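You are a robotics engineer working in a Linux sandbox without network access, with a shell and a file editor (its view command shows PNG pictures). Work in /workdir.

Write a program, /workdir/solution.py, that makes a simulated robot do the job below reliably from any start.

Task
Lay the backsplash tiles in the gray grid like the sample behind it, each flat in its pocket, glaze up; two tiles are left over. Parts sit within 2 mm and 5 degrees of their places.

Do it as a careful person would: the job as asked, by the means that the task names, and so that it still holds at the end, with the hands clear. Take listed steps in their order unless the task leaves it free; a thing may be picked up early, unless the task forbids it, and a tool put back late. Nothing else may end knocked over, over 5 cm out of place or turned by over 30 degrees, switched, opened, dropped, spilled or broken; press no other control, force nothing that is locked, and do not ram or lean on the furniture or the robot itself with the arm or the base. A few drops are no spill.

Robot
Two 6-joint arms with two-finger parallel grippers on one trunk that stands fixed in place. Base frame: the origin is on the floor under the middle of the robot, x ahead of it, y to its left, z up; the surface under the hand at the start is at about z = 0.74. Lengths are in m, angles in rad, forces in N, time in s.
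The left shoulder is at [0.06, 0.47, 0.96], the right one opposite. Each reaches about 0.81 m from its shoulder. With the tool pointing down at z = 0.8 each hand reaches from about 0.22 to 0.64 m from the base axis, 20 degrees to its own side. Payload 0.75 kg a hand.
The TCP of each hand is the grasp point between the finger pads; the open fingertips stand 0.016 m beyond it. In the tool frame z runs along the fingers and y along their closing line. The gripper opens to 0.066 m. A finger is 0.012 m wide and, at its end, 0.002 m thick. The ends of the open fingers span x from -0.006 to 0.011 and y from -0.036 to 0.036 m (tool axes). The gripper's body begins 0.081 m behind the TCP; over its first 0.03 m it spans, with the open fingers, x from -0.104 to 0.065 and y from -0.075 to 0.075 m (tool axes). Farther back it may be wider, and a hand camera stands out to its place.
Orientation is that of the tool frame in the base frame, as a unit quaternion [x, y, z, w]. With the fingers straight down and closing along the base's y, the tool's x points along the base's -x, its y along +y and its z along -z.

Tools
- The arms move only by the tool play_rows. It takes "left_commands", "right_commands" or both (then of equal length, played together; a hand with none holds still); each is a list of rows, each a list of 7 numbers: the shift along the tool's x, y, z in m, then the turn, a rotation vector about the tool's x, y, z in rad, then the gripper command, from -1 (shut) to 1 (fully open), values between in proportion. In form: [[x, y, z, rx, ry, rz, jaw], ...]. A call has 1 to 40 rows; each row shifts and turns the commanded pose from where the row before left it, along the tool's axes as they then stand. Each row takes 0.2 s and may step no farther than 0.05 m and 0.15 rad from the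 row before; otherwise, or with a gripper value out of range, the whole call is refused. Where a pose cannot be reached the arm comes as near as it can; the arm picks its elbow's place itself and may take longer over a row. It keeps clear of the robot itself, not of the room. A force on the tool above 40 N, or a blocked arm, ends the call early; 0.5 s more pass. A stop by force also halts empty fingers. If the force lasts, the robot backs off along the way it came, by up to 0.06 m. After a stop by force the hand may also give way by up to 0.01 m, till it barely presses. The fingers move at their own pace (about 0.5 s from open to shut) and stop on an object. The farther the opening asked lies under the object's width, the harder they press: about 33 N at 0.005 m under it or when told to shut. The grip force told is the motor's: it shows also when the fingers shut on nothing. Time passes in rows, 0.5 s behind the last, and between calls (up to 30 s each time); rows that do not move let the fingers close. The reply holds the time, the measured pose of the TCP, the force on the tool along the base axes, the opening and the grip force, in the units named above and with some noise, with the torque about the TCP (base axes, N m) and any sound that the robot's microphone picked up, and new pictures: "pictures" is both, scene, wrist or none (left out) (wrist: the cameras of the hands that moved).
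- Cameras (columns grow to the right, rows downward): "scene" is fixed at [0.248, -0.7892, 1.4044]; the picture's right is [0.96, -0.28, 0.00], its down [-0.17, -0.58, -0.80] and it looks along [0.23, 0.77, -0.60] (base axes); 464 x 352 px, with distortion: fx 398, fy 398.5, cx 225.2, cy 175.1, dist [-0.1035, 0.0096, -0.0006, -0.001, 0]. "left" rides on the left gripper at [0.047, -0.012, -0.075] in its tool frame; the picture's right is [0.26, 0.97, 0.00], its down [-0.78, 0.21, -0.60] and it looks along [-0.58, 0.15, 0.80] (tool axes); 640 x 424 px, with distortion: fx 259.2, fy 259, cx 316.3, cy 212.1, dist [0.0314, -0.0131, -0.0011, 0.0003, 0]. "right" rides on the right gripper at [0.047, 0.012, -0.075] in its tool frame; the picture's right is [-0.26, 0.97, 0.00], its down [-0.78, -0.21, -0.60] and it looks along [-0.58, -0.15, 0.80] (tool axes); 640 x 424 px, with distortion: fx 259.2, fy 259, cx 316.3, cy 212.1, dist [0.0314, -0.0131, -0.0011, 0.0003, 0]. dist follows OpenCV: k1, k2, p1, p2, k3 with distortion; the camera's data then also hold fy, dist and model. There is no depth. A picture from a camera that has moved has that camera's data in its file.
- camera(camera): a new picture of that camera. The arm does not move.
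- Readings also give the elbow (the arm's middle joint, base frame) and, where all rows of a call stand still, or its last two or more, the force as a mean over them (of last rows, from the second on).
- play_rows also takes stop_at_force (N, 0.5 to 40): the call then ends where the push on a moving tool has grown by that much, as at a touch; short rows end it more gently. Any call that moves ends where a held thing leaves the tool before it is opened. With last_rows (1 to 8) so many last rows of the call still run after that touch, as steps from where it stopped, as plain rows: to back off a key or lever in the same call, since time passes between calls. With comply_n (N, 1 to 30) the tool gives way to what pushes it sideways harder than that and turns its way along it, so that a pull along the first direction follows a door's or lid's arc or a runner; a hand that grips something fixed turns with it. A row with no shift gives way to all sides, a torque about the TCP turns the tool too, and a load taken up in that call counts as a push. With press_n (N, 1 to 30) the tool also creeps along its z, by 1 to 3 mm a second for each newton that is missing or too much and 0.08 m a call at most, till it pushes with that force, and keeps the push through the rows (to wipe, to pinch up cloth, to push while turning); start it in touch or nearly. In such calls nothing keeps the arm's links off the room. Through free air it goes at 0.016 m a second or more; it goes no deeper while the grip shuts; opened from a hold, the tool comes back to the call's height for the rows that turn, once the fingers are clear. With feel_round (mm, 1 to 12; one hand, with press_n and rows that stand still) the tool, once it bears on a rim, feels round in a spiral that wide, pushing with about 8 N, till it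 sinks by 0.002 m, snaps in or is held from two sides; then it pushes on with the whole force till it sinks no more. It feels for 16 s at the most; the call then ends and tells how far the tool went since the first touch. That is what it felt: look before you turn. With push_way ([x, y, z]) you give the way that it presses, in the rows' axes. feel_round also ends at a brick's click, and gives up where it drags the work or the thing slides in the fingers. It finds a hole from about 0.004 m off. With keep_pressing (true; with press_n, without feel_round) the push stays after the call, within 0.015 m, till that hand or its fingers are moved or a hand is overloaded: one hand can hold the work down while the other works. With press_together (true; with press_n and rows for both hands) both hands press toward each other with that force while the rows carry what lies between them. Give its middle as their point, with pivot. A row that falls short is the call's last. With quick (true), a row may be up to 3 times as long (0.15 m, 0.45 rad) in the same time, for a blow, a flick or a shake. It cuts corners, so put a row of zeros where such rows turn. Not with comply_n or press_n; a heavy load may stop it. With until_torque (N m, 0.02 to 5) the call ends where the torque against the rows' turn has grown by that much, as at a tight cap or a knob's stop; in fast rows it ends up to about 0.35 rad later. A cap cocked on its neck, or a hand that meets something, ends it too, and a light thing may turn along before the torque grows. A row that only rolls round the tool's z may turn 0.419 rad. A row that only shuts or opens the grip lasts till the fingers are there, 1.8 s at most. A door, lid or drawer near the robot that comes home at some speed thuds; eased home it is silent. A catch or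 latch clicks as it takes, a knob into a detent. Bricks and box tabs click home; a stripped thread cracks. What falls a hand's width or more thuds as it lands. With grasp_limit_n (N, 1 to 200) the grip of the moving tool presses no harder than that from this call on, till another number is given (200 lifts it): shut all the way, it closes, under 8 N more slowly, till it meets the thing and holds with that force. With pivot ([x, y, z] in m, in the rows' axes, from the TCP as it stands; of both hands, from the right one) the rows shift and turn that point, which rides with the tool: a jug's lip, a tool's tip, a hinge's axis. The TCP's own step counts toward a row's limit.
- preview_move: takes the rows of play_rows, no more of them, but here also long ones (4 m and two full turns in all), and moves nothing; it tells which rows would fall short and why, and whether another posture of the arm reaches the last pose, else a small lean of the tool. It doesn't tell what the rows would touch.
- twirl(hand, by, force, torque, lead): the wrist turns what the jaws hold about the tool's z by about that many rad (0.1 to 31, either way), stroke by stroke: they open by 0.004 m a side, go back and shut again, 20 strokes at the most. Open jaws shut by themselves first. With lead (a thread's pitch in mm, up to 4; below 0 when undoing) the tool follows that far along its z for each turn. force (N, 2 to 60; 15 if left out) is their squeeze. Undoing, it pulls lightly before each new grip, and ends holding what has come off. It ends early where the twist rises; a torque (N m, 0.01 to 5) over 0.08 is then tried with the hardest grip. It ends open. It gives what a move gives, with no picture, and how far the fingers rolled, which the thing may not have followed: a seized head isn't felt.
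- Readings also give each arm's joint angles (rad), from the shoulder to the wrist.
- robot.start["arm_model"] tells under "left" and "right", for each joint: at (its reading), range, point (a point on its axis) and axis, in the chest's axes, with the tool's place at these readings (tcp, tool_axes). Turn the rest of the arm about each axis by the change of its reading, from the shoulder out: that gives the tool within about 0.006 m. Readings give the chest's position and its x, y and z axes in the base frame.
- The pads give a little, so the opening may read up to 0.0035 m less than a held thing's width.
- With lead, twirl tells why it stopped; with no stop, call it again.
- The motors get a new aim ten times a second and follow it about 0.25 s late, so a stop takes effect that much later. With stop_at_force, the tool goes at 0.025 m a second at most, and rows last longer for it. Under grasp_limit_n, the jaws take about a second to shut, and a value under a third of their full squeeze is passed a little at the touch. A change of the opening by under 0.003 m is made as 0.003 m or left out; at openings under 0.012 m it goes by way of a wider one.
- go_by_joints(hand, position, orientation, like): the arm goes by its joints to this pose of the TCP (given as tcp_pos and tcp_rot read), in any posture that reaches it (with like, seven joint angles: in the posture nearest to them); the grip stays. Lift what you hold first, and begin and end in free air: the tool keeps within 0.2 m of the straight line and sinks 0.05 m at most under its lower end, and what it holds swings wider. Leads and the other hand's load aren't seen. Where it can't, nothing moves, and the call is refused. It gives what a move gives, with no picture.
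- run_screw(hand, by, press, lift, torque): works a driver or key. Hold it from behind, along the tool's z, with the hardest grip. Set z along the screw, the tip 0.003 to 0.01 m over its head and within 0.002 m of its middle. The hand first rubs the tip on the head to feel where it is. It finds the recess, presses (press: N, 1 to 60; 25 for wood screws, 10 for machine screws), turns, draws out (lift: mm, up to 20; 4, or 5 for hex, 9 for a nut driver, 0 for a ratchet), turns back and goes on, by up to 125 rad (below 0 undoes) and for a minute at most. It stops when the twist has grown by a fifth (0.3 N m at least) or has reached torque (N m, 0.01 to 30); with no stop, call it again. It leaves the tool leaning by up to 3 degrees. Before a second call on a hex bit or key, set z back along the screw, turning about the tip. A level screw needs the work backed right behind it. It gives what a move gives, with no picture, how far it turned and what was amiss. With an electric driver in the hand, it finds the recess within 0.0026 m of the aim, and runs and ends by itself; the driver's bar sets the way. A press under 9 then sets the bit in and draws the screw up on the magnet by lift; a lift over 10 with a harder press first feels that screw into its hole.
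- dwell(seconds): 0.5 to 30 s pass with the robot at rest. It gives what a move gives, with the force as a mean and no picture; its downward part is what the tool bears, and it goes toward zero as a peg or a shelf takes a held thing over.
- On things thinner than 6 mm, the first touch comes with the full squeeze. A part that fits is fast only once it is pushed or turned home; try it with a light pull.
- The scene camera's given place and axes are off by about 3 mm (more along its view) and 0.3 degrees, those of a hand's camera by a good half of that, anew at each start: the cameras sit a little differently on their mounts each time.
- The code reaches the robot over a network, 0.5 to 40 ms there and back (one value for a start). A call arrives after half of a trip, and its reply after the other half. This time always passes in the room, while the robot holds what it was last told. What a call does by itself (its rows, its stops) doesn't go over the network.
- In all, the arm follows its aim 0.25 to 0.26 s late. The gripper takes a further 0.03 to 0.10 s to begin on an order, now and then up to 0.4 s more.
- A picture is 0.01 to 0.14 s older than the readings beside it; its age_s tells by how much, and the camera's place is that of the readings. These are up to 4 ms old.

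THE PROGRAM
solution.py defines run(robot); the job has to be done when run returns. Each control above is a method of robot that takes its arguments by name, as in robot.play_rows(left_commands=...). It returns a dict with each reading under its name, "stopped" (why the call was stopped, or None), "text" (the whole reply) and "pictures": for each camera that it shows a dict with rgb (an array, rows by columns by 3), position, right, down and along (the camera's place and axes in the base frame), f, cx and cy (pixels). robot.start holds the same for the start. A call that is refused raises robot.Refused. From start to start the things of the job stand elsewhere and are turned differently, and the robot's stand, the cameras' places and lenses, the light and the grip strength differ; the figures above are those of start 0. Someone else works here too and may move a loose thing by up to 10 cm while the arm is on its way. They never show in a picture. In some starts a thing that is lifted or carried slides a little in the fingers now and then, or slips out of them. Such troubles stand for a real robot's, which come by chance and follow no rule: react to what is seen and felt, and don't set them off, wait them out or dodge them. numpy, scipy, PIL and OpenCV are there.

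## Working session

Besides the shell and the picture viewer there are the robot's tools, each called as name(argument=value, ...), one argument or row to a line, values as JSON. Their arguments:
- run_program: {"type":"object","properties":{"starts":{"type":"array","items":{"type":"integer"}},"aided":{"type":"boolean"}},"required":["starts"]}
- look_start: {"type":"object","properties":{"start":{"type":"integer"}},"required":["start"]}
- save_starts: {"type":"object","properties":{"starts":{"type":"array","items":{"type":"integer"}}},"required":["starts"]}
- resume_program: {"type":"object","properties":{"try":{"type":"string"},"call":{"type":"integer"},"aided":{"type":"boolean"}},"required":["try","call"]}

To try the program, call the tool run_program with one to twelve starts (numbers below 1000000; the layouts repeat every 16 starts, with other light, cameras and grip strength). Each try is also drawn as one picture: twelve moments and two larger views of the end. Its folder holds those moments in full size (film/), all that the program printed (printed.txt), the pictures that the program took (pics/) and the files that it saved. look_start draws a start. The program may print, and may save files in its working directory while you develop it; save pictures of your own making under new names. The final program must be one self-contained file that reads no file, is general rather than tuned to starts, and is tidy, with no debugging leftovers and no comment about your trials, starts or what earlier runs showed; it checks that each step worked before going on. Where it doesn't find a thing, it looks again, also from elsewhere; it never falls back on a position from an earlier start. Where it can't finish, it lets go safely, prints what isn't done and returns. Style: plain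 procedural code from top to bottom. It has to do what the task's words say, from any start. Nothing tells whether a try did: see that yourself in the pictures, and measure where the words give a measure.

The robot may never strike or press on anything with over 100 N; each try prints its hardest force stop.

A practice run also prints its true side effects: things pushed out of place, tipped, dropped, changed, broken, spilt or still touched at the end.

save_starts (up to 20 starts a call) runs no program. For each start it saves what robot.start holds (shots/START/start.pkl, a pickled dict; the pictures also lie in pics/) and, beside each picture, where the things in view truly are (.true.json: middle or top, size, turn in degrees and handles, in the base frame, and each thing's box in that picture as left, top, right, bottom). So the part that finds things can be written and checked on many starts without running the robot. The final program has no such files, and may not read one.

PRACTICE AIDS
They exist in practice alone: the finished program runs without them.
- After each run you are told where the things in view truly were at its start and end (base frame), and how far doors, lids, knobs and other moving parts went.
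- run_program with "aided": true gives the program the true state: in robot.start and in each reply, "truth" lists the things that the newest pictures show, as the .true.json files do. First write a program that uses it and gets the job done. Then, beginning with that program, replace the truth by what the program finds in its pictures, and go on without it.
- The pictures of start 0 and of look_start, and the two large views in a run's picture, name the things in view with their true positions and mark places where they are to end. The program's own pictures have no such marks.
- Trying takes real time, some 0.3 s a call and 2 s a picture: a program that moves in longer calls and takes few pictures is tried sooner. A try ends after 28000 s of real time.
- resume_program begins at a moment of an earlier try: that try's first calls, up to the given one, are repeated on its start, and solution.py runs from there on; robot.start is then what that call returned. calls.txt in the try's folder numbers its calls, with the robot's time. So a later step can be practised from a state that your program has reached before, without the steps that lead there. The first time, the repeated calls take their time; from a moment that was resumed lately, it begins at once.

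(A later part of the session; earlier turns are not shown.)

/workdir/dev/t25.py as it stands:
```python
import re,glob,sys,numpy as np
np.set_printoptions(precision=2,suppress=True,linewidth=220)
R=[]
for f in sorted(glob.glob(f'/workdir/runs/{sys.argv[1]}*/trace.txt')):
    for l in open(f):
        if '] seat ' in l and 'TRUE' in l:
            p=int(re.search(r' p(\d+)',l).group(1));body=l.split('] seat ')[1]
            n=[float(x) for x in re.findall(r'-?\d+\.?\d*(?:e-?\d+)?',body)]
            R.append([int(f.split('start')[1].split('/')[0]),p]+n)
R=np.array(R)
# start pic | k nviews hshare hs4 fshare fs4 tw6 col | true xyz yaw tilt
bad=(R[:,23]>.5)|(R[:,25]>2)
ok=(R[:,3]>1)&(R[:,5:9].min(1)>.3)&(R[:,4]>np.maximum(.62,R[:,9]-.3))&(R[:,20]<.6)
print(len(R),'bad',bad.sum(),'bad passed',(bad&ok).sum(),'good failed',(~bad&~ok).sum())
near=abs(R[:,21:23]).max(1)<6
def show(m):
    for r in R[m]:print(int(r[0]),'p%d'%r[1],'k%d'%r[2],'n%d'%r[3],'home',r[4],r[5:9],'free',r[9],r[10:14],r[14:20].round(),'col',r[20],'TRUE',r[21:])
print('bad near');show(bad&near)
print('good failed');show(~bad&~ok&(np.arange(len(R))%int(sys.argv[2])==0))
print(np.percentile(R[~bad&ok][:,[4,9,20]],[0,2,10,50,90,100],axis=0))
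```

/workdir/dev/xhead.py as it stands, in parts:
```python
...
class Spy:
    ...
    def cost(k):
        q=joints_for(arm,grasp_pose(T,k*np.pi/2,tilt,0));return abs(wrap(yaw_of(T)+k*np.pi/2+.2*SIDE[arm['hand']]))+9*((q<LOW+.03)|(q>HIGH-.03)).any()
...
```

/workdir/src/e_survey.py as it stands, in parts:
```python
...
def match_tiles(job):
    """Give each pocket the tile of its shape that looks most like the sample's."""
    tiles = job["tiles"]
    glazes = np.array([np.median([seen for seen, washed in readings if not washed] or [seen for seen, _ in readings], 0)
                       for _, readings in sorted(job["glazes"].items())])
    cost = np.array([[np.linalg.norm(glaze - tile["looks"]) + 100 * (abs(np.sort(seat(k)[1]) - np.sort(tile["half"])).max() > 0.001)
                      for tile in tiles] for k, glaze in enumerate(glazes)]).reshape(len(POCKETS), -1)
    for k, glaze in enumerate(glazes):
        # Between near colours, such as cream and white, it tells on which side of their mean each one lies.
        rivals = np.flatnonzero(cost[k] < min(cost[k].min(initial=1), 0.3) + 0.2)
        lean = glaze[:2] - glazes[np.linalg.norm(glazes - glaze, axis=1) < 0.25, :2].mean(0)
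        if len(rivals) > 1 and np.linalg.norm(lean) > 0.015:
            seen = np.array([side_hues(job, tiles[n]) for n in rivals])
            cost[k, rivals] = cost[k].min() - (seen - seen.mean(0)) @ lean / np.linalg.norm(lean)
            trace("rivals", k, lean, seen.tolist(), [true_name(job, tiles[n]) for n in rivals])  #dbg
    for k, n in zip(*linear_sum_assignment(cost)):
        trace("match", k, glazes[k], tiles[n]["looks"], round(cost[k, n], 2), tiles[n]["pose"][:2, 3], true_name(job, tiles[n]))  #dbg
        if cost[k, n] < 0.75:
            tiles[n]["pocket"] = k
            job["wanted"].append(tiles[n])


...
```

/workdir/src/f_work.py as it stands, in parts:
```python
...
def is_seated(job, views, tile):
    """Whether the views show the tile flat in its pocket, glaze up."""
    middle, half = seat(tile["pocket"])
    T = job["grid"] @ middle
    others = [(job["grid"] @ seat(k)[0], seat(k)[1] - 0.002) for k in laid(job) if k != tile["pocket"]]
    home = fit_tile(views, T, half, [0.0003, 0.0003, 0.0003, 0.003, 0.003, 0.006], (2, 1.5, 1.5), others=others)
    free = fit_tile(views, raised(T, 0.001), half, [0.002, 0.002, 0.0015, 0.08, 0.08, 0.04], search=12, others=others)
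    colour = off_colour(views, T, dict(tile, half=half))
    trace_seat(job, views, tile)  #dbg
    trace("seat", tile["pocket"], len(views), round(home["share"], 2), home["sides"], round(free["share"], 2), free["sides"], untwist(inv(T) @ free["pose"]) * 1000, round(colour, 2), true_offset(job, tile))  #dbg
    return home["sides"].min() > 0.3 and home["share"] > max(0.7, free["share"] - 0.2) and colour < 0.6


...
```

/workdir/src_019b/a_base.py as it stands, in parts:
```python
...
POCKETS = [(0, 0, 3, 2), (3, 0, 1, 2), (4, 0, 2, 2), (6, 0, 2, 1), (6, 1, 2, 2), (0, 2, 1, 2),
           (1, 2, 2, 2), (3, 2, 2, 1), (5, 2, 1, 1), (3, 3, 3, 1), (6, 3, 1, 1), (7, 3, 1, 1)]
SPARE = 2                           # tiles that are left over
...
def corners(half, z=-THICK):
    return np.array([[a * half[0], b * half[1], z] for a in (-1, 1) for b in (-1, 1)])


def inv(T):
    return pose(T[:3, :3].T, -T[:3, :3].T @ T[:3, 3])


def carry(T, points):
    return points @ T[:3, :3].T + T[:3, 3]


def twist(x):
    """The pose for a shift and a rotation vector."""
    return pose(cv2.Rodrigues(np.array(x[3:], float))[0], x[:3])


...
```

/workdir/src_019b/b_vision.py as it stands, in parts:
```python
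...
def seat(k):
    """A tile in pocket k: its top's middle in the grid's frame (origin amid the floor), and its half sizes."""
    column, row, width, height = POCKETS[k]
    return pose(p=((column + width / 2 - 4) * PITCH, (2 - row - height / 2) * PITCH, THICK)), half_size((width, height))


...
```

View /workdir/runs/020_start20/film.png

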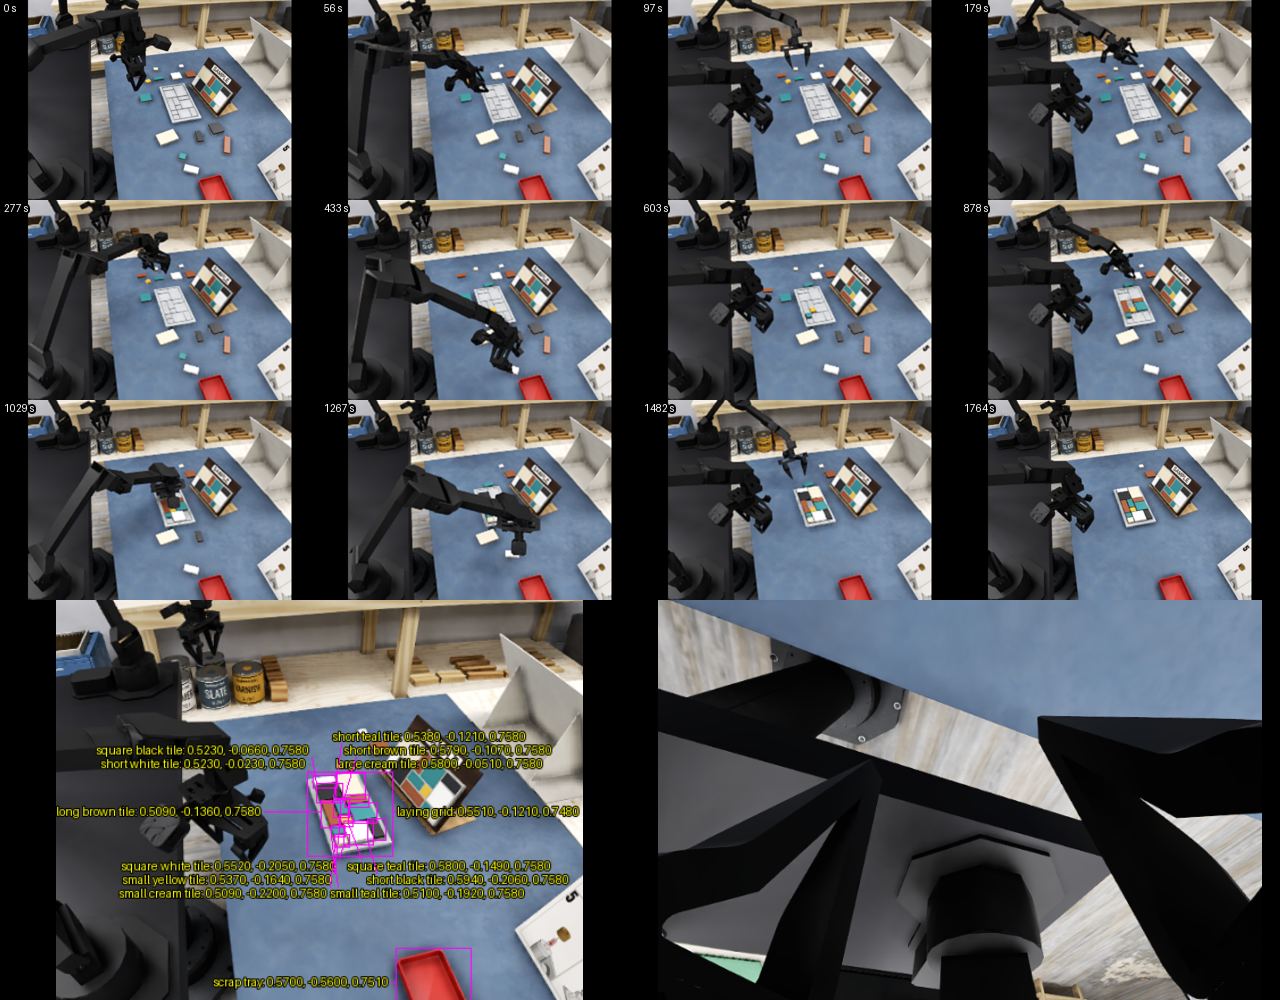

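```bash
cd /workdir; sed -i 's/np.maximum(.62,R\[:,9\]-.3)/np.maximum(.7,R[:,9]-.2)/' dev/t25.py; python dev/t25.py 020 1; for s in 16 17 18 19 20 21 22 23; do f=runs/020_start$s/trace.txt; echo $s ===== $(grep -c ===== $f) near $(grep -c '] near' $f) over $(grep -c '] over' $f) blocked $(grep -c '] blocked' $f) stray $(grep -c '] stray ' $f) shift $(grep -c '] shift' $f) searched $(grep -c 'grid searched' $f) exc $(grep -c EXCEP $f) unsettled $(grep -c unsettled $f); done
```

```text
470 bad 5 bad passed 0 good failed 71
bad near
23 p43 k7 n3 home 0.19 [0.05 0.03 0.38 0.3 ] free 0.98 [1.   1.   1.   0.93] [  2.   2.   4.  13.  11. -12.] col 0.11 TRUE [1.5 1.7 4.  0.  0. ]
23 p46 k7 n3 home 0.4 [0.33 0.3  0.33 0.6 ] free 1.0 [1. 1. 1. 1.] [  2.   2.   4.  10.   1. -16.] col 0.08 TRUE [1.5 1.7 4.  0.  0. ]
23 p70 k1 n3 home 0.52 [0.47 0.24 0.47 0.95] free 1.0 [1. 1. 1. 1.] [  1.   1.   2.  75.  23. -36.] col 0.05 TRUE [ 0.1  2.2  2.  -2.   5. ]
23 p73 k1 n3 home 0.74 [0.77 0.48 0.73 0.95] free 1.0 [1. 1. 1. 1.] [  0.   1.   2.  75.  11. -36.] col 0.03 TRUE [ 0.1  2.2  2.  -2.   5. ]
good failed
16 p85 k2 n3 home 0.88 [0.7  0.3  0.03 0.67] free 0.93 [0.8  0.3  0.03 0.67] [ 0.  0.  1.  1. -2.  6.] col 0.08 TRUE [ 1.5 -0.5 -0.   0.   0. ]
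16 p149 k6 n3 home 0.83 [0.9  0.   0.27 0.63] free 0.76 [0.93 0.   0.2  0.57] [ 0. -1. -0.  7.  2. 13.] col 0.08 TRUE [ 0.   0.9 -0.   1.   0. ]
16 p149 k4 n3 home 1.0 [0.3  0.33 0.63 0.47] free 0.98 [0.3  0.33 0.63 0.43] [ 0. -1.  1. 20. -6. -2.] col 0.03 TRUE [ 0.  -0.9 -0.   0.   0. ]
16 p152 k6 n3 home 0.0 [0. 0. 0. 0.] free 0.0 [0. 0. 0. 0.] [0. 0. 1. 0. 0. 0.] col 9.0 TRUE [ 0.   0.9 -0.   1.   0. ]
16 p158 k1 n3 home 0.97 [0.4  0.   0.13 1.  ] free 1.0 [0.4  0.   0.17 1.  ] [ 0. -0.  1. 12.  1. -9.] col 0.08 TRUE [-0.   0.5 -0.  -1.   0. ]
16 p158 k0 n3 home 0.86 [0.17 0.   0.   0.36] free 1.0 [0.13 0.   0.07 0.36] [ 0. -0.  1. -4.  9. -0.] col 0.08 TRUE [-0.   1.5 -0.   0.   0. ]
17 p64 k2 n3 home 1.0 [1.   0.17 0.23 0.83] free 1.0 [1.   0.17 0.23 0.83] [ 0. -0.  1.  7.  1.  2.] col 0.02 TRUE [ 0.1  0.  -0.   0.   0. ]
17 p79 k7 n3 home 1.0 [0.   0.57 1.   0.6 ] free 1.0 [0.   0.57 1.   0.6 ] [ 0. -0.  0.  1. -9. -1.] col 0.06 TRUE [-1.  -0.1 -0.   0.   0. ]
17 p107 k6 n3 home 0.83 [0.3  0.47 1.   0.77] free 0.83 [0.23 0.67 1.   0.63] [  0.   0.   1.  21. -15.   0.] col 0.01 TRUE [-1.2 -0.1 -0.   0.   0. ]
17 p142 k6 n3 home 0.86 [0.9  0.33 0.37 0.3 ] free 0.88 [0.93 0.33 0.23 0.47] [-0. -1.  0. -2. 25.  2.] col 0.02 TRUE [ 0.4  0.1 -0.   0.   0. ]
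17 p142 k4 n3 home 1.0 [0.3  0.2  0.77 0.7 ] free 1.0 [0.3  0.2  0.77 0.7 ] [-0. -0.  1.  4.  0. -3.] col 0.04 TRUE [ 0.1 -0.6 -0.   0.   0. ]
17 p145 k6 n3 home 0.98 [0.6  0.33 0.03 0.6 ] free 0.88 [0.6  0.27 0.07 0.57] [ 4. -0.  2. 10. -6.  2.] col 0.12 TRUE [ 0.4  0.1 -0.   0.   0. ]
17 p151 k3 n3 home 0.91 [0.14 0.5  0.95 0.73] free 0.91 [0.19 0.53 0.95 0.7 ] [ 1. -0.  0.  5. 14.  6.] col 0.04 TRUE [ 1.  -1.5 -0.   0.   0. ]
17 p154 k3 n3 home 0.66 [0.67 0.57 0.33 0.97] free 0.79 [0.67 0.67 1.   0.87] [ 1. -1.  1.  7. 36. -5.] col 0.05 TRUE [ 1.  -1.5 -0.   0.   0. ]
17 p157 k3 n3 home 0.68 [1.  0.5 1.  0.4] free 0.8 [0.95 0.47 1.   0.9 ] [ 1. -1.  1. 18.  0. -1.] col 0.05 TRUE [ 1.  -1.5 -0.   0.   0. ]
18 p78 k9 n3 home 0.98 [0.95 0.23 0.   0.56] free 1.0 [1.   0.23 0.   0.56] [ 0. -1.  1.  0. -2.  1.] col 0.08 TRUE [ 0.5 -0.6 -0.   0.   0. ]
18 p78 k8 n3 home 0.9 [0.71 1.   0.24 0.62] free 0.9 [0.71 1.   0.24 0.62] [-1. -1.  0. -7. -4.  0.] col 0.04 TRUE [-0.5 -0.7 -0.   0.   0. ]
18 p93 k1 n3 home 0.95 [0.23 0.67 0.7  0.95] free 0.97 [0.2  0.67 0.73 0.95] [-0.  0.  1.  6. -3. -3.] col 0.05 TRUE [-0.4 -0.2 -0.   0.   0. ]
18 p106 k4 n3 home 0.99 [0.8  0.27 0.87 0.97] free 1.0 [0.83 0.23 0.87 1.  ] [ 1. -1.  1. -3.  8. -1.] col 0.02 TRUE [ 0.2 -0.2 -0.   0.   0. ]
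18 p116 k2 n3 home 0.82 [0.67 1.   0.27 0.37] free 0.82 [0.67 1.   0.27 0.37] [-1.  1.  1.  8. -2. -1.] col 0.07 TRUE [-0.9 -0.1 -0.   0.   0. ]
18 p133 k7 n3 home 0.9 [0.   0.1  0.29 0.  ] free 0.0 [0. 0. 0. 0.] [0. 0. 1. 0. 0. 0.] col 9.0 TRUE [-0.2 -0.9 -0.   0.   0. ]
18 p139 k6 n3 home 0.84 [0.27 0.57 0.2  0.4 ] free 0.86 [0.37 0.47 0.2  0.37] [ -0.  -1.   1.  46. -18.   7.] col 0.23 TRUE [-1.  -0.1 -0.   0.   0. ]
18 p139 k3 n3 home 0.76 [0.67 0.37 0.19 0.8 ] free 0.91 [0.67 0.47 0.48 0.8 ] [ 1. -0.  0. 17.  7.  7.] col 0.05 TRUE [ 0.4 -1.3 -0.   0.   0. ]
18 p139 k5 n3 home 1.0 [0.23 0.33 0.1  0.33] free 1.0 [0.23 0.33 0.1  0.33] [  1.  -1.   1. -12.  18.  13.] col 0.04 TRUE [-1.3  0.1 -0.   0.   0. ]
18 p139 k0 n3 home 0.77 [0.67 0.36 0.33 0.49] free 0.98 [0.67 0.67 0.5  0.51] [-1.  1. -1. -6.  1.  1.] col 0.02 TRUE [-0.2  0.7 -0.   0.   0. ]
18 p142 k3 n3 home 0.9 [0.   0.13 0.33 0.23] free 0.95 [0.   0.13 0.33 0.27] [-1. -1.  2. 30.  9.  1.] col 0.02 TRUE [ 0.4 -1.3 -0.   0.   0. ]
18 p142 k0 n3 home 0.7 [0.7  0.15 0.07 0.67] free 0.89 [0.7  0.15 0.37 0.82] [-0.  0.  0. -8. 16. -1.] col 0.02 TRUE [-0.2  0.7 -0.   0.   0. ]
18 p145 k0 n3 home 0.96 [0.5  0.74 0.   0.28] free 0.96 [0.47 0.74 0.   0.28] [ 0.  1.  1. -7.  4. -0.] col 0.01 TRUE [-0.2  0.7 -0.   0.   0. ]
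19 p79 k9 n3 home 1.0 [1.   0.41 0.   0.33] free 0.98 [1.   0.41 0.   0.33] [  0.  -1.  -0. -11. -19.   6.] col 0.11 TRUE [ 0.8 -0.9 -0.   0.   0. ]
19 p106 k2 n3 home 0.83 [0.67 0.63 0.27 0.6 ] free 0.85 [0.67 0.63 0.27 0.63] [ 1. -0.  0.  7. -7. -1.] col 0.1 TRUE [ 0.7 -0.4 -0.   0.   0. ]
19 p126 k0 n3 home 0.52 [0.   0.21 0.   0.08] free 1.0 [0.33 0.21 0.   0.08] [2. 1. 1. 3. 9. 0.] col 0.06 TRUE [ 0.2  1.  -0.   0.   0. ]
19 p126 k6 n3 home 0.76 [0.43 0.1  0.   0.  ] free 0.68 [0.23 0.1  0.   0.17] [ -0.  -1.   0. -26.  37. -14.] col 9.0 TRUE [ 0.2  0.  -0.   0.   0. ]
19 p126 k5 n3 home 0.0 [0. 0. 0. 0.] free 0.0 [0. 0. 0. 0.] [0. 0. 1. 0. 0. 0.] col 9.0 TRUE [ 0.   0.4 -0.   0.   0. ]
19 p126 k9 n3 home 0.92 [0.95 0.95 0.14 0.92] free 0.92 [0.95 0.95 0.14 0.92] [ 0. -1. -1.  5. -9.  3.] col 0.03 TRUE [-0.3  0.  -0.   0.   0. ]
19 p126 k7 n3 home 0.82 [0.67 0.9  0.14 0.93] free 0.86 [0.67 0.9  0.33 0.93] [ -0.  -0.  -0.   4. -23.  23.] col 0.05 TRUE [ 0.2 -0.  -0.   1.   0. ]
19 p126 k1 n3 home 0.67 [0.33 0.29 0.33 0.76] free 0.83 [0.67 0.29 0.33 0.76] [ -1.  -1.  -1. -10.  14.   3.] col 0.09 TRUE [-0.5 -0.2 -0.   0.   0. ]
19 p129 k0 n3 home 1.0 [0.6  0.46 0.2  0.64] free 1.0 [0.6  0.46 0.2  0.64] [ 0.  1.  0. -3. -2. -1.] col 0.02 TRUE [ 0.2  1.  -0.   0.   0. ]
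19 p129 k6 n3 home 0.88 [1.   0.73 0.3  0.4 ] free 0.84 [1.   0.6  0.33 0.4 ] [ 0. -1.  2. -1. 68. -3.] col 0.04 TRUE [ 0.2  0.  -0.   0.   0. ]
19 p129 k5 n3 home 1.0 [0.33 0.   0.2  0.33] free 1.0 [0.33 0.   0.2  0.33] [  1.  -1.   1.  13.  28. -14.] col 0.07 TRUE [ 0.   0.4 -0.   0.   0. ]
19 p132 k0 n3 home 0.98 [0.73 0.56 0.23 0.97] free 0.96 [0.67 0.56 0.23 0.95] [ 0.  0.  1.  2. -0. -1.] col 0.0 TRUE [ 0.2  1.  -0.   0.   0. ]
20 p89 k2 n3 home 1.0 [0.9 0.3 0.  0.6] free 1.0 [0.9 0.3 0.  0.6] [  0.   1.   1.  10. -10.  -0.] col 0.07 TRUE [-0.5  0.5 -0.   0.   0. ]
20 p116 k3 n3 home 0.7 [0.57 0.67 0.62 0.87] free 0.74 [0.62 0.7  0.71 0.87] [ 1.  0.  0.  3. 25. 10.] col 0.02 TRUE [ 1. -0. -0.  0.  0.]
20 p140 k6 n3 home 0.87 [0.93 0.77 0.6  0.2 ] free 0.88 [0.93 0.77 0.63 0.2 ] [ 0. -0.  1.  0.  9. -3.] col 0.01 TRUE [ 1. -1. -0.  0.  0.]
20 p158 k0 n3 home 1.0 [0.97 0.13 0.   0.49] free 1.0 [0.97 0.13 0.03 0.49] [ 0.  0.  1.  2. 10.  1.] col 9.0 TRUE [ 0.  1. -0.  0.  0.]
20 p158 k6 n3 home 0.95 [0.9  0.6  0.3  0.83] free 0.94 [0.9  0.6  0.27 0.83] [ 0. -1.  1. 13. -4.  0.] col 0.12 TRUE [ 1.  0. -0.  0.  0.]
20 p161 k0 n3 home 1.0 [0.8  0.36 0.13 0.9 ] free 1.0 [0.77 0.36 0.13 0.9 ] [ 0.  0.  1. -5.  7.  3.] col 0.07 TRUE [ 0.  1. -0.  0.  0.]
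20 p167 k1 n3 home 1.0 [0.77 0.14 0.   0.52] free 1.0 [0.77 0.14 0.   0.52] [  0.   0.   1.   1. -14.  10.] col 0.18 TRUE [ 0. -0. -0.  1.  0.]
20 p167 k7 n3 home 1.0 [1.   0.8  0.19 0.9 ] free 1.0 [1.   0.8  0.14 0.9 ] [-0.  0.  1.  5.  0. -6.] col 0.15 TRUE [ 0.  1. -0.  0.  0.]
20 p167 k0 n3 home 0.0 [0. 0. 0. 0.] free 0.0 [0. 0. 0. 0.] [0. 0. 1. 0. 0. 0.] col 9.0 TRUE [ 0.  1. -0.  0.  0.]
20 p167 k6 n3 home 1.0 [0.23 0.   0.   0.17] free 1.0 [0.23 0.   0.   0.17] [ 1. -1.  1.  7.  5. -5.] col 9.0 TRUE [ 1.  0. -0.  0.  0.]
20 p167 k5 n3 home 0.0 [0. 0. 0. 0.] free 0.0 [0. 0. 0. 0.] [0. 0. 1. 0. 0. 0.] col 9.0 TRUE [ 0.  0. -0.  0.  0.]
20 p170 k0 n3 home 1.0 [1.   0.59 0.23 0.85] free 1.0 [1.   0.59 0.23 0.85] [ 0.  0.  1. -3.  0.  1.] col 0.09 TRUE [ 0.  1. -0.  0.  0.]
21 p97 k4 n3 home 1.0 [0.83 0.27 0.77 1.  ] free 1.0 [0.83 0.27 0.77 1.  ] [  0.   0.   0. -12.   4.  -0.] col 0.07 TRUE [-0.3  0.4 -0.   0.   0. ]
21 p123 k6 n3 home 0.88 [0.3  1.   0.57 0.27] free 0.88 [0.3  1.   0.57 0.27] [-0. -1.  0. 15. -7. 14.] col 0.09 TRUE [-0.8  0.7 -0.   0.   0. ]
21 p123 k5 n3 home 0.93 [0.7 1.  0.6 0.1] free 0.95 [0.7  1.   0.53 0.24] [ -0.  -0.   1. -27.  48.   3.] col 0.06 TRUE [-1.6  0.5 -0.   0.   0. ]
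21 p129 k6 n3 home 0.76 [0.57 0.53 0.3  0.57] free 0.72 [0.6  0.3  0.37 0.6 ] [-0. -0.  1.  4. 56. -1.] col 0.09 TRUE [-0.8  0.7 -0.   0.   0. ]
21 p129 k3 n3 home 0.86 [0.57 0.3  0.67 0.5 ] free 0.88 [0.57 0.3  0.48 0.63] [  1.   1.  -1.   7. -25.  -6.] col 0.11 TRUE [ 0.6 -0.1 -0.   0.   0. ]
21 p129 k2 n3 home 0.87 [0.83 0.   0.6  1.  ] free 1.0 [0.83 0.3  0.67 1.  ] [ -0.   0.  -0. -25.  -1.  -1.] col 0.12 TRUE [-1.   0.7 -0.   0.   0. ]
21 p132 k3 n3 home 0.71 [0.19 0.8  0.38 0.83] free 0.71 [0.57 0.83 0.48 0.47] [ 1.  0.  1. -4.  2.  0.] col 0.08 TRUE [ 0.6 -0.1 -0.   0.   0. ]
22 p79 k9 n3 home 1.0 [0.9  0.49 0.   0.54] free 1.0 [0.9  0.49 0.   0.54] [ -0.  -0.   1. -12. -10.   5.] col 0.13 TRUE [-0.2  0.2 -0.   0.   0. ]
22 p79 k2 n3 home 0.85 [0.67 0.2  0.3  0.73] free 0.85 [0.67 0.2  0.3  0.73] [ 0.  1.  1. -2. -0. -1.] col 0.04 TRUE [-0.1  0.4 -0.   0.   0. ]
22 p89 k1 n3 home 1.0 [0.1  0.05 0.37 0.95] free 1.0 [0.1  0.05 0.37 0.95] [  0.  -0.   0.   3. -47.  -0.] col 9.0 TRUE [-0.8 -0.1 -0.   0.   0. ]
22 p109 k2 n3 home 1.0 [1.   0.73 0.07 0.63] free 0.99 [1.   0.7  0.07 0.63] [ 1.  1.  0. -3. -2. -1.] col 0.14 TRUE [-0.1  0.4 -0.   0.   0. ]
22 p130 k6 n3 home 0.94 [0.67 0.37 0.27 0.63] free 0.84 [0.67 0.37 0.33 0.33] [  0.  -1.   4.  13. 130. -11.] col 0.11 TRUE [ 0.2 -1.6 -0.   0.   0. ]
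22 p130 k0 n3 home 1.0 [0.43 0.15 0.07 0.36] free 1.0 [0.43 0.15 0.07 0.36] [-1.  0. -0. -2.  3. -0.] col 0.07 TRUE [-0.2 -0.3 -0.   0.   0. ]
23 p118 k1 n3 home 0.9 [0.07 0.43 0.83 0.9 ] free 0.92 [0.2  0.43 0.73 0.9 ] [ -0.  -0.   1.  14. -12.   2.] col 0.04 TRUE [-0.3 -0.7 -0.   0.   0. ]
23 p133 k4 n3 home 1.0 [0.77 0.3  0.73 1.  ] free 1.0 [0.77 0.3  0.73 1.  ] [ 0. -0.  1. -1. -7.  7.] col 0.03 TRUE [-0.3 -0.7 -0.   0.   0. ]
23 p154 k6 n3 home 0.99 [0.3  0.77 0.97 0.93] free 0.98 [0.33 0.77 0.93 0.93] [ 1. -0. -0.  5.  7.  0.] col 0.03 TRUE [-0.5 -0.4 -0.   0.   0. ]
23 p168 k5 n3 home 0.75 [0.6  0.81 0.33 0.14] free 0.95 [0.6  0.95 0.63 0.19] [ -1.   0.   1.  -8. -23.  -3.] col 0.02 TRUE [-0.9 -0.5 -0.   0.   0. ]
23 p174 k5 n3 home 0.69 [0.6  0.05 0.2  0.62] free 0.95 [0.6  0.33 0.53 0.52] [ -1.   0.  -0. -15.  16.  11.] col 0.05 TRUE [-0.9 -0.5 -0.   0.   0. ]
23 p174 k1 n3 home 1.0 [0.77 0.05 0.43 1.  ] free 1.0 [0.77 0.05 0.43 1.  ] [-0. -0.  1.  5. -9. -8.] col 0.09 TRUE [-1.2  0.4 -0.   0.   0. ]
[[0.72 0.68 0.  ]
 [0.77 0.77 0.01]
 [0.85 0.87 0.02]
 [0.99 1.   0.06]
 [1.   1.   0.13]
 [1.   1.   0.31]]
16 ===== 21 near 54 over 18 blocked 8 stray 0 shift 1 searched 0 exc 0 unsettled 4
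17 ===== 18 near 63 over 17 blocked 8 stray 1 shift 1 searched 0 exc 0 unsettled 3
18 ===== 16 near 66 over 13 blocked 1 stray 0 shift 0 searched 0 exc 0 unsettled 4
19 ===== 16 near 54 over 12 blocked 0 stray 0 shift 0 searched 0 exc 0 unsettled 6
20 ===== 23 near 75 over 12 blocked 1 stray 1 shift 1 searched 0 exc 0 unsettled 6
21 ===== 15 near 51 over 15 blocked 7 stray 0 shift 0 searched 0 exc 0 unsettled 3
22 ===== 17 near 51 over 12 blocked 1 stray 0 shift 0 searched 0 exc 0 unsettled 4
23 ===== 21 near 66 over 15 blocked 3 stray 2 shift 0 searched 0 exc 0 unsettled 6
```

```bash
cd /workdir; for s in 16 17 18 19 20 21 22 23; do f=runs/020_start$s/trace.txt; echo $s; grep '] study' $f | sed 's/.*) //' | tr '\n' ' '; echo; grep '] match' $f | awk '{print}' | sed 's/.*\] \([0-9.]*\) \[.*\] /\1 /' | tr '\n' ';'; echo; grep rivals $f | cut -c1-260; done
```

```text
16
((417), (0.95)) ((385), (0.98)) ((422), (0.92)) ((451), (0.99)) ((410), (0.96)) ((434), (0.99)) ((138), (0.97)) ((283), (0.95)) ((347), (0.96)) ((187), (0.91)) ((269), (0.88)) ((451), (0.99)) ((364), (0.99)) ((410), (0.98)) None None 
0.21 large cream tile;0.31 short brown tile;0.32 square teal tile;0.37 short black tile;0.05 square white tile;0.08 short white tile;0.41 square black tile;0.31 short teal tile;0.42 small yellow tile;0.31 long brown tile;0.56 small teal tile;[62 p19] match 11 [-0.52  0.06  0.24] [-0.49  0.06  0.35] -0.02 [0.54 0.26] small cream tile;
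[62 p19] rivals 11 [-0.05  0.02] [[-0.38033685874285694, 0.014425774134412667], [-0.6141778453519727, 0.11193708539594505]] ['small white tile', 'small cream tile']
17
((437), (0.95)) ((264), (0.94)) ((346), (0.91)) ((457), (0.99)) ((385), (0.99)) ((404), (0.99)) None ((138), (0.99)) ((401), (0.86)) ((337), (0.93)) ((442), (0.91)) ((436), (0.96)) ((392), (0.93)) ((440), (0.99)) ((144), (1.0)) ((302), (0.98)) 
0.1 large cream tile;0.4 short brown tile;0.29 square teal tile;0.2 short black tile;0.02 square white tile;0.07 short white tile;0.4 square black tile;0.31 short teal tile;0.28 small yellow tile;0.33 long brown tile;0.36 small teal tile;[62 p19] match 11 [-0.51  0.01  0.22] [-0.46 -0.03  0.27] -0.05 [0.65 0.3 ] small cream tile;
[62 p19] rivals 11 [-0.05  0.02] [[-0.31849013463456516, -0.02526443672717741], [-0.5599175465751168, 0.08422896083059499]] ['small white tile', 'small cream tile']
18
((459), (0.93)) ((394), (0.93)) ((445), (0.98)) ((414), (0.93)) ((424), (0.92)) ((318), (1.0)) ((300), (0.99)) ((372), (0.99)) ((393), (0.88)) ((255), (0.87)) ((288), (0.93)) ((458), (0.95)) ((456), (0.96)) ((341), (0.97)) ((103), (0.95)) None 
0.05 large cream tile;0.15 short brown tile;0.15 square teal tile;0.19 short black tile;0.04 square white tile;0.05 short white tile;0.32 square black tile;0.23 short teal tile;0.2 small yellow tile;0.47 long brown tile;0.31 small teal tile;[62 p19] match 11 [-0.48  0.05  0.27] [-0.44  0.04  0.32] -0.06 [0.49 0.28] small cream tile;
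[62 p19] rivals 11 [-0.05  0.03] [[-0.5901716866246303, 0.1161971575115735], [-0.359305972021455, 0.0034154316787356268]] ['small cream tile', 'small white tile']
19
((404), (0.92)) ((424), (0.96)) ((502), (0.97)) ((442), (0.95)) ((410), (0.89)) ((255), (1.0)) ((434), (0.98)) ((395), (1.0)) ((452), (0.99)) ((397), (0.84)) ((200), (0.87)) ((379), (0.92)) ((448), (0.97)) ((308), (0.97)) ((243), (0.98)) None None 
0.11 large cream tile;0.17 short brown tile;0.12 square teal tile;0.12 short black tile;0.04 square white tile;0.09 short white tile;0.32 square black tile;0.32 short teal tile;0.13 small yellow tile;0.44 long brown tile;0.41 small teal tile;[68 p20] match 11 [-0.47  0.06  0.27] [-0.41  0.05  0.33] -0.06 [0.51 0.22] small cream tile;
[68 p20] rivals 11 [-0.05  0.03] [[-0.3414052844647027, 0.011903772558920642], [-0.6053469052798957, 0.12656889054295903]] ['small white tile', 'small cream tile']
20
((531), (0.98)) ((322), (0.89)) ((422), (0.93)) ((346), (0.96)) ((325), (0.89)) ((429), (0.94)) ((389), (0.91)) ((515), (0.99)) None ((209), (0.92)) ((191), (0.91)) ((105), (0.92)) None ((496), (0.99)) ((402), (1.0)) ((255), (0.98)) None None 
0.14 large cream tile;0.12 short brown tile;0.17 square teal tile;0.2 short black tile;[80 p23] match 4 [-0.33  0.03  0.31] [-0.31  0.02  0.33] -0.12 [0.64 0.09] square white tile;0.06 short white tile;0.36 square black tile;0.17 short teal tile;0.22 small yellow tile;0.44 long brown tile;0.44 small teal tile;[80 p23] match 11 [-0.46  0.07  0.27] [-0.4   0.09  0.32] -0.05 [0.54 0.18] small cream tile;
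[80 p23] rivals 4 [ 0.08 -0.02] [[-0.6005582809448242, 0.1122579574584961], [-0.32794891235366613, 0.013465100335640131]] ['large cream tile', 'square white tile']
[80 p23] rivals 11 [-0.05  0.02] [[-0.34692652933626433, 0.0110550679170122], [-0.5877775987151919, 0.0982541743553667]] ['small white tile', 'small cream tile']
21
((451), (0.93)) ((446), (0.99)) ((430), (0.96)) ((423), (0.96)) ((240), (1.0)) ((408), (1.0)) ((201), (0.99)) ((447), (1.0)) ((402), (0.88)) ((389), (0.93)) ((436), (0.96)) ((480), (0.94)) ((285), (0.97)) ((296), (0.96)) ((143), (1.0)) 
0.11 large cream tile;0.17 short brown tile;0.15 square teal tile;0.29 short black tile;0.09 square white tile;0.1 short white tile;0.44 square black tile;0.27 short teal tile;0.19 small yellow tile;0.45 long brown tile;0.51 small teal tile;[62 p18] match 11 [-0.51  0.03  0.23] [-0.51 -0.    0.29] -0.06 [0.56 0.34] small cream tile;
[62 p18] rivals 11 [-0.05  0.02] [[-0.5624662662698314, 0.07621103655437297], [-0.3144626345164194, -0.027038005798215824]] ['small cream tile', 'small white tile']
22
((395), (0.95)) ((433), (0.98)) ((515), (0.97)) ((457), (0.94)) ((421), (0.92)) ((313), (1.0)) ((300), (0.99)) ((374), (1.0)) ((403), (0.86)) ((203), (0.94)) ((353), (0.91)) ((456), (0.98)) ((345), (0.95)) ((348), (0.99)) None ((123), (1.0)) 
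0.15 large cream tile;0.32 short brown tile;0.18 square teal tile;0.15 short black tile;0.06 square white tile;0.06 short white tile;0.5 square black tile;0.29 short teal tile;0.16 small yellow tile;0.44 long brown tile;0.49 small teal tile;[62 p19] match 11 [-0.5   0.04  0.23] [-0.47  0.01  0.31] -0.04 [0.49 0.27] small cream tile;
[62 p19] rivals 11 [-0.05  0.02] [[-0.34727547970484246, -0.0012428378308220608], [-0.5969972817830905, 0.10046353543387472]] ['small white tile', 'small cream tile']
23
None ((439), (0.92)) ((249), (0.93)) ((299), (0.86)) ((438), (0.95)) ((384), (0.95)) ((510), (0.97)) None ((174), (0.94)) ((385), (0.92)) ((281), (0.95)) ((335), (0.92)) ((466), (0.99)) ((404), (0.99)) ((494), (0.98)) None ((166), (0.98)) 
0.13 large cream tile;0.43 short brown tile;0.1 square teal tile;0.27 short black tile;0.01 square white tile;0.04 short white tile;0.48 square black tile;0.33 short teal tile;0.41 small yellow tile;0.52 long brown tile;0.37 small teal tile;0.0 small cream tile;
[81 p24] rivals 11 [-0.05  0.02] [[-0.3145925859256108, -0.010484447603307228], [-0.5118016211857855, 0.07517264427162348]] ['small white tile', 'small cream tile']
```

```bash
cd /workdir; python - <<'E'
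p='src/f_work.py';s=open(p).read()
old='''    return home["sides"].min() > 0.3 and home["share"] > max(0.7, free["share"] - 0.2) and colour < 0.6
'''
new='''    risen = carry(inv(T) @ free["pose"], corners(half, 0))[:, 2].max() > 0.0028
    return home["sides"].min() > 0.3 and home["share"] > max(0.68, free["share"] - (0.08 if risen else 0.25)) and colour < 0.6
'''
assert old in s; s=s.replace(old,new); open(p,'w').write(s)
p='src/e_survey.py';s=open(p).read()
old='''        if cost[k, n] < 0.75:
'''
new='''        if cost[k, n] < (0.75 if len(tiles) < len(POCKETS) + SPARE else 1.5):
'''
assert old in s; s=s.replace(old,new); open(p,'w').write(s)
p='dev/t25.py';s=open(p).read()
old=s[s.index('ok=(R'):s.index('print(len(R)')]
new='''sys.path.insert(0,'/workdir/dev');from S import *
risen=np.array([carry(twist(r[14:20]/1000),corners(seat(int(r[2]))[1],0))[:,2].max() for r in R])>.0028
ok=(R[:,3]>1)&(R[:,5:9].min(1)>.3)&(R[:,4]>np.maximum(.68,R[:,9]-np.where(risen,.08,.25)))&(R[:,20]<.6)
'''
s=s.replace(old,new).replace("show(~bad&~ok&","show(~bad&~ok&(R[:,5:9].min(1)>.3)&");open(p,'w').write(s)
E
sh dev/mk.sh; python dev/t25.py 020 1;  python dev/t25.py 019 1 | head -40; grep -n -B3 -A12 "stray " runs/020_start23/trace.txt | grep -v "stray?\|travel\|settled" | cut -c1-200 | head -50
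```

```text
470 bad 5 bad passed 0 good failed 69
bad near
23 p43 k7 n3 home 0.19 [0.05 0.03 0.38 0.3 ] free 0.98 [1.   1.   1.   0.93] [  2.   2.   4.  13.  11. -12.] col 0.11 TRUE [1.5 1.7 4.  0.  0. ]
23 p46 k7 n3 home 0.4 [0.33 0.3  0.33 0.6 ] free 1.0 [1. 1. 1. 1.] [  2.   2.   4.  10.   1. -16.] col 0.08 TRUE [1.5 1.7 4.  0.  0. ]
23 p70 k1 n3 home 0.52 [0.47 0.24 0.47 0.95] free 1.0 [1. 1. 1. 1.] [  1.   1.   2.  75.  23. -36.] col 0.05 TRUE [ 0.1  2.2  2.  -2.   5. ]
23 p73 k1 n3 home 0.74 [0.77 0.48 0.73 0.95] free 1.0 [1. 1. 1. 1.] [  0.   1.   2.  75.  11. -36.] col 0.03 TRUE [ 0.1  2.2  2.  -2.   5. ]
good failed
17 p154 k3 n3 home 0.66 [0.67 0.57 0.33 0.97] free 0.79 [0.67 0.67 1.   0.87] [ 1. -1.  1.  7. 36. -5.] col 0.05 TRUE [ 1.  -1.5 -0.   0.   0. ]
17 p157 k3 n3 home 0.68 [1.  0.5 1.  0.4] free 0.8 [0.95 0.47 1.   0.9 ] [ 1. -1.  1. 18.  0. -1.] col 0.05 TRUE [ 1.  -1.5 -0.   0.   0. ]
[[0.7   0.68  0.   ]
 [0.759 0.77  0.01 ]
 [0.845 0.87  0.02 ]
 [0.99  1.    0.05 ]
 [1.    1.    0.13 ]
 [1.    1.    0.31 ]]
482 bad 48 bad passed 0 good failed 164
bad near
13 p27 k8 n2 home 0.46 [0.5  0.57 0.57 0.21] free 0.98 [1.   1.   1.   0.93] [  -0.   -1.    3. -148.   27.  -57.] col 0.08 TRUE [ 0.2 -2.4  2.  -4.  10. ]
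13 p30 k8 n3 home 0.43 [0.43 0.67 0.48 0.14] free 0.87 [0.95 1.   1.   0.52] [  -0.   -1.    3. -167.   10.  -57.] col 0.04 TRUE [ 0.2 -2.4  2.  -4.  10. ]
13 p134 k4 n2 home 0.11 [0.25 0.2  0.   0.  ] free 0.94 [1.   1.   0.65 1.  ] [ -2.  -2.   4. -27.  12. -32.] col 0.06 TRUE [-2.5 -1.6  4.  -2.   0. ]
13 p141 k4 n3 home 0.23 [0.2  0.43 0.27 0.03] free 0.95 [0.87 0.97 1.   0.97] [ -3.  -2.   5.  -8.  -9. -35.] col 0.01 TRUE [-2.5 -1.6  4.  -2.   0. ]
13 p273 k3 n2 home 0.44 [0.07 0.55 0.57 0.5 ] free 0.94 [1.   0.95 1.   0.85] [  3.  -1.   4. -19.  27.   1.] col 0.03 TRUE [ 3.1 -1.4  4.   0.   0. ]
13 p278 k3 n3 home 0.5 [0.57 0.47 0.62 0.4 ] free 0.85 [0.67 1.   1.   0.73] [ 3. -2.  5.  8. -0. -2.] col 0.04 TRUE [ 3.1 -1.4  4.   0.   0. ]
13 p304 k0 n2 home 0.33 [0.   0.04 0.15 1.  ] free 1.0 [1. 1. 1. 1.] [-2.  1.  3.  0. 59. -4.] col 0.05 TRUE [-2.2  1.1  2.   0.   3. ]
13 p311 k0 n3 home 0.69 [1.   0.72 0.37 0.64] free 1.0 [1.   1.   0.93 1.  ] [-2.  1.  2.  3. 44. -6.] col 0.06 TRUE [-2.2  1.1  2.   0.   3. ]
3 p29 k8 n2 home 0.3 [0.21 0.29 0.   0.71] free 1.0 [1. 1. 1. 1.] [   2.    0.    3.   -8. -178.   53.] col 0.06 TRUE [ 3.7 -0.3  2.   3.  10. ]
3 p32 k8 n3 home 0.38 [0.38 0.52 0.   0.62] free 1.0 [1. 1. 1. 1.] [   2.    0.    2.   -3. -168.   57.] col 0.1 TRUE [ 3.7 -0.3  2.   3.  10. ]
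3 p260 k11 n2 home 0.16 [0.   0.21 0.   0.43] free 0.75 [1.   0.71 0.93 0.36] [ -2.   1.   3. -35. 197.  -9.] col 0.09 TRUE [-3.3  1.7  5.   0.  30. ]
3 p263 k11 n3 home 0.19 [0.   0.29 0.   0.48] free 0.61 [0.95 0.33 0.67 0.48] [ -2.   1.   2.  40.  80. -21.] col 0.03 TRUE [-3.3  1.7  5.   0.  30. ]
9 p41 k7 n2 home 0.66 [0.5  0.95 0.43 0.65] free 0.94 [1.   0.85 1.   0.95] [  1.  -1.   3.  -0. -69.  -2.] col 0.04 TRUE [1.2 0.  2.  0.  4. ]
9 p55 k7 n2 home 0.59 [0.5  0.55 0.71 0.6 ] free 0.96 [1.   1.   0.79 1.  ] [  1.  -1.   3.  -1. -75.  -5.] col 0.11 TRUE [1.2 0.  2.  0.  4. ]
9 p58 k7 n3 home 0.69 [0.33 0.6  1.   0.8 ] free 1.0 [1. 1. 1. 1.] [  1.  -1.   3.   2. -62.  -4.] col 0.01 TRUE [1.2 0.  2.  0.  4. ]
9 p233 k2 n2 home 0.31 [0.   0.2  0.45 0.6 ] free 0.96 [1.   1.   0.85 1.  ] [  4.  -1.   3.  11. -81.  -8.] col 0.02 TRUE [ 4.1 -0.6  2.   0.   5. ]
9 p236 k2 n3 home 0.38 [0.   0.47 0.3  0.77] free 1.0 [1. 1. 1. 1.] [  4.  -1.   3.  10. -72.  -6.] col 0.01 TRUE [ 4.1 -0.6  2.   0.   5. ]
9 p274 k6 n2 home 0.36 [0.55 0.   0.3  0.5 ] free 0.81 [0.35 0.85 0.85 1.  ] [ -1.   1.   5.  71.  89. -35.] col 0.03 TRUE [-1.7  2.7  4.  -2.   6. ]
9 p279 k6 n3 home 0.36 [0.4  0.33 0.3  0.4 ] free 0.88 [0.97 0.67 0.97 0.93] [ -1.   1.   5.  83.  88. -40.] col 0.04 TRUE [-1.7  2.7  4.  -2.   6. ]
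good failed
3 p226 k1 n3 home 0.43 [0.4  0.67 0.37 0.33] free 0.66 [0.73 0.57 0.57 0.76] [  2.  -2.  -2. -57.  13.  24.] col 0.77 TRUE [ -61.4 -161.6  -12.     6.     0. ]
3 p260 k10 n2 home 0.75 [0.5 1.  0.5 1. ] free 1.0 [1. 1. 1. 1.] [ -0.   0.   2.   8. -58.  -5.] col 0.21 TRUE [-0.3  1.1 -0.   0.   0. ]
9 p193 k10 n2 home 0.46 [0.43 0.71 0.36 0.36] free 0.71 [0.5  0.86 0.79 0.71] [ -2.  -1.  -4.  23. -58.   4.] col 0.61 TRUE [ -92.1 -112.4  -12.     8.     0. ]
[[0.71   0.68   0.    ]
 [0.77   0.7538 0.01  ]
 [0.85   0.889  0.03  ]
 [0.985  1.     0.07  ]
 [1.     1.     0.18  ]
 [1.     1.     0.5   ]]
162:[226 p46] stray [   1.72  -12.01   16.33    2.01  -15.   3125.56] ('TRUE', array([  1.5, -12.3,  16. ]), 0, 0)
163-[226 p46] ===== short teal tile True ('left', array([0.03, 0.01]), 0, (1.3), (1.7), True)
166-[231 p47] first False 1.0 [1.   0.8  0.43 1.  ] [ 0.22 -0.15  0.63 -4.88 -3.14 -4.16]
167-[233 p48] second 0.95 [0.79 0.9  0.71 1.  ] [ 0.51 -0.11  0.34 -5.28  3.58 -2.82]
169-[238 p48] down 0.014 [ 2.52  1.92  5.79  6.02  7.57 -5.37]
170-[240 p48] shut 0.0234 20.2 [ 0.44  0.24  0.88 -0.73 15.2  -5.83]
172-[243 p49] held 0.96 [1.  0.5 1.  0.7] [ 0.5  -0.1   0.22 -0.18 -5.6  -1.06]
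173-[243 p49] grid 26 198 0.96 0.95 [ 0.51 -0.18  0.44 -1.71  2.57 -6.09]
--
294:[398 p73] stray [ -13.5    29.35   14.4    68.44  -50.66 1534.09] ('TRUE', array([-13.9,  30.2,  14. ]), 1536, 5)
295-[398 p73] ===== short brown tile True ('right', array([0.03, 0.01]), 1, (4.0), (3.5), True)
297-[402 p74] first False 1.0 [1.  0.9 1.  1. ] [ 0.07  0.11  0.85 -5.2  -0.11 -4.54]
298-[404 p75] second 0.96 [1.   0.85 1.   0.95] [ 0.25 -0.1   1.24 -8.51  9.95 -0.35]
300-[410 p75] down 0.007 [ 0.59  1.61  0.52 -1.8   1.16 -1.74]
301-[412 p75] shut 0.0241 19.8 [ 1.36  0.4   0.06 -1.28  1.19 -3.58]
303-[415 p76] held 0.71 [0.71 0.6  1.   0.2 ] [0.54 0.6  0.4  1.27 0.81 2.53]
304-[415 p76] grid 26 204 0.98 0.95 [ 0.04  0.01  0.79 -0.6   0.13 -1.02]
```

```bash
cd /workdir; sed -n '128,150p;255,282p' runs/020_start23/trace.txt | grep -v "travel" | cut -c1-220
```

```text
[205 p41] near left [0.13 0.21] True
[210 p42] grid 26 424 0.91 0.87 [-0.69  0.52  0.35 -3.14  3.52  3.27]
[210 p42] near right [-0.1  -0.35] True
[215 p43] grid 26 420 0.93 0.92 [ 2.03 -0.3   0.79 -3.24 -3.46 -2.32]
[215 p43] near left [-0.22  0.53] True
[215 p43] seat 7 3 0.19 [0.05 0.03 0.38 0.3 ] 0.98 [1.   1.   1.   0.93] [  1.84   2.14   4.5   12.62  10.63 -11.65] 0.11 ('TRUE', array([1.5, 1.7, 4. ]), (0.0), 0)
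[215 p43] seat 8 3 0.82 [1.   0.95 0.33 1.  ] 0.98 [1.   0.95 0.95 1.  ] [ 0.48  0.12  0.53  9.43 59.85  9.08] 0.05 ('TRUE', array([ 0.7,  0.7, -0. ]), (1.0), 0)
[218 p44] grid 26 422 0.9 0.87 [-1.24 -0.19  0.14 -2.85  0.19  0.28]
[218 p44] near left [0.02 0.34] True
[223 p45] grid 26 412 0.89 0.85 [-0.85  0.54  0.44 -3.91  3.5   4.16]
[223 p45] near right [-0.03 -0.26] True
[226 p46] grid 26 435 0.94 0.91 [ 0.5  -0.11  0.46 -1.49  4.59  0.2 ]
[226 p46] near right [ 0.32 -0.66] True
[226 p46] seat 7 3 0.4 [0.33 0.3  0.33 0.6 ] 1.0 [1. 1. 1. 1.] [  1.71   1.99   4.31   9.5    1.18 -15.87] 0.08 ('TRUE', array([1.5, 1.7, 4. ]), (0.0), 0)
[226 p46] stray? 1.0 [1. 1. 1. 1.] 0.08 [   1.72  -12.01   16.33    2.01  -15.   3125.56]
[368 p67] over 1 0.0018 [ -0.1    0.08  -6.88   9.5  -19.81   5.48] [0.19 0.22] [0.6  1.16 0.68 0.55 0.95 2.06] ('TRUE', array([-0.2,  0.3,  7. ]), (-1.0), 1)
[371 p67] landed [  0.26  -0.02  -2.57  12.01 -22.74   6.21] 0.4 ('TRUE', array([-0.2,  0.3,  2. ]), (-1.0), 1)
[373 p67] released 1 0.0546 ('TRUE', array([0.1, 2.2, 2. ]), (-2.0), 5)
[377 p68] grid 26 345 0.92 0.9 [-0.07  0.01  0.61 -0.11  0.18  0.52]
[377 p68] near left [0.12 0.32] True
[382 p69] grid 26 430 0.97 0.95 [-1.35  0.57  0.52 -3.64  2.05  5.25]
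[382 p69] near right [-0.1  -0.35] True
[387 p70] grid 26 442 0.88 0.86 [ 2.22 -0.79  0.91 -1.59 -5.08 -5.9 ]
[387 p70] near left [-0.22  0.53] True
[387 p70] seat 7 3 0.96 [1.   0.87 0.9  0.87] 0.97 [1.   0.9  0.9  0.87] [ 0.69 -0.02  0.44  4.85 -0.53 -0.4 ] 0.05 ('TRUE', array([ 0. , -0.1, -0. ]), (0.0), 0)
[387 p70] seat 1 3 0.52 [0.47 0.24 0.47 0.95] 1.0 [1. 1. 1. 1.] [  0.54   1.39   2.4   74.62  23.36 -36.14] 0.05 ('TRUE', array([0.1, 2.2, 2. ]), (-2.0), 5)
[390 p71] grid 26 431 0.9 0.86 [-0.94  0.22  0.2  -2.06 -0.05  2.13]
[390 p71] near left [0.02 0.34] True
[395 p72] grid 26 416 0.97 0.96 [-1.24  0.3   0.25 -4.59  2.26  2.57]
[395 p72] near right [-0.1  -0.35] True
[398 p73] grid 26 423 0.91 0.86 [ 0.19  0.08  0.52 -0.77  1.85 -0.52]
[398 p73] near right [ 0.05 -0.26] True
[398 p73] seat 1 3 0.74 [0.77 0.48 0.73 0.95] 1.0 [1. 1. 1. 1.] [  0.5    1.35   2.38  75.14  11.45 -35.51] 0.03 ('TRUE', array([0.1, 2.2, 2. ]), (-2.0), 5)
[398 p73] stray? 1.0 [1. 1. 1. 1.] 0.03 [ -13.5    29.35   14.39   68.57  -50.47 1534.1 ]
```

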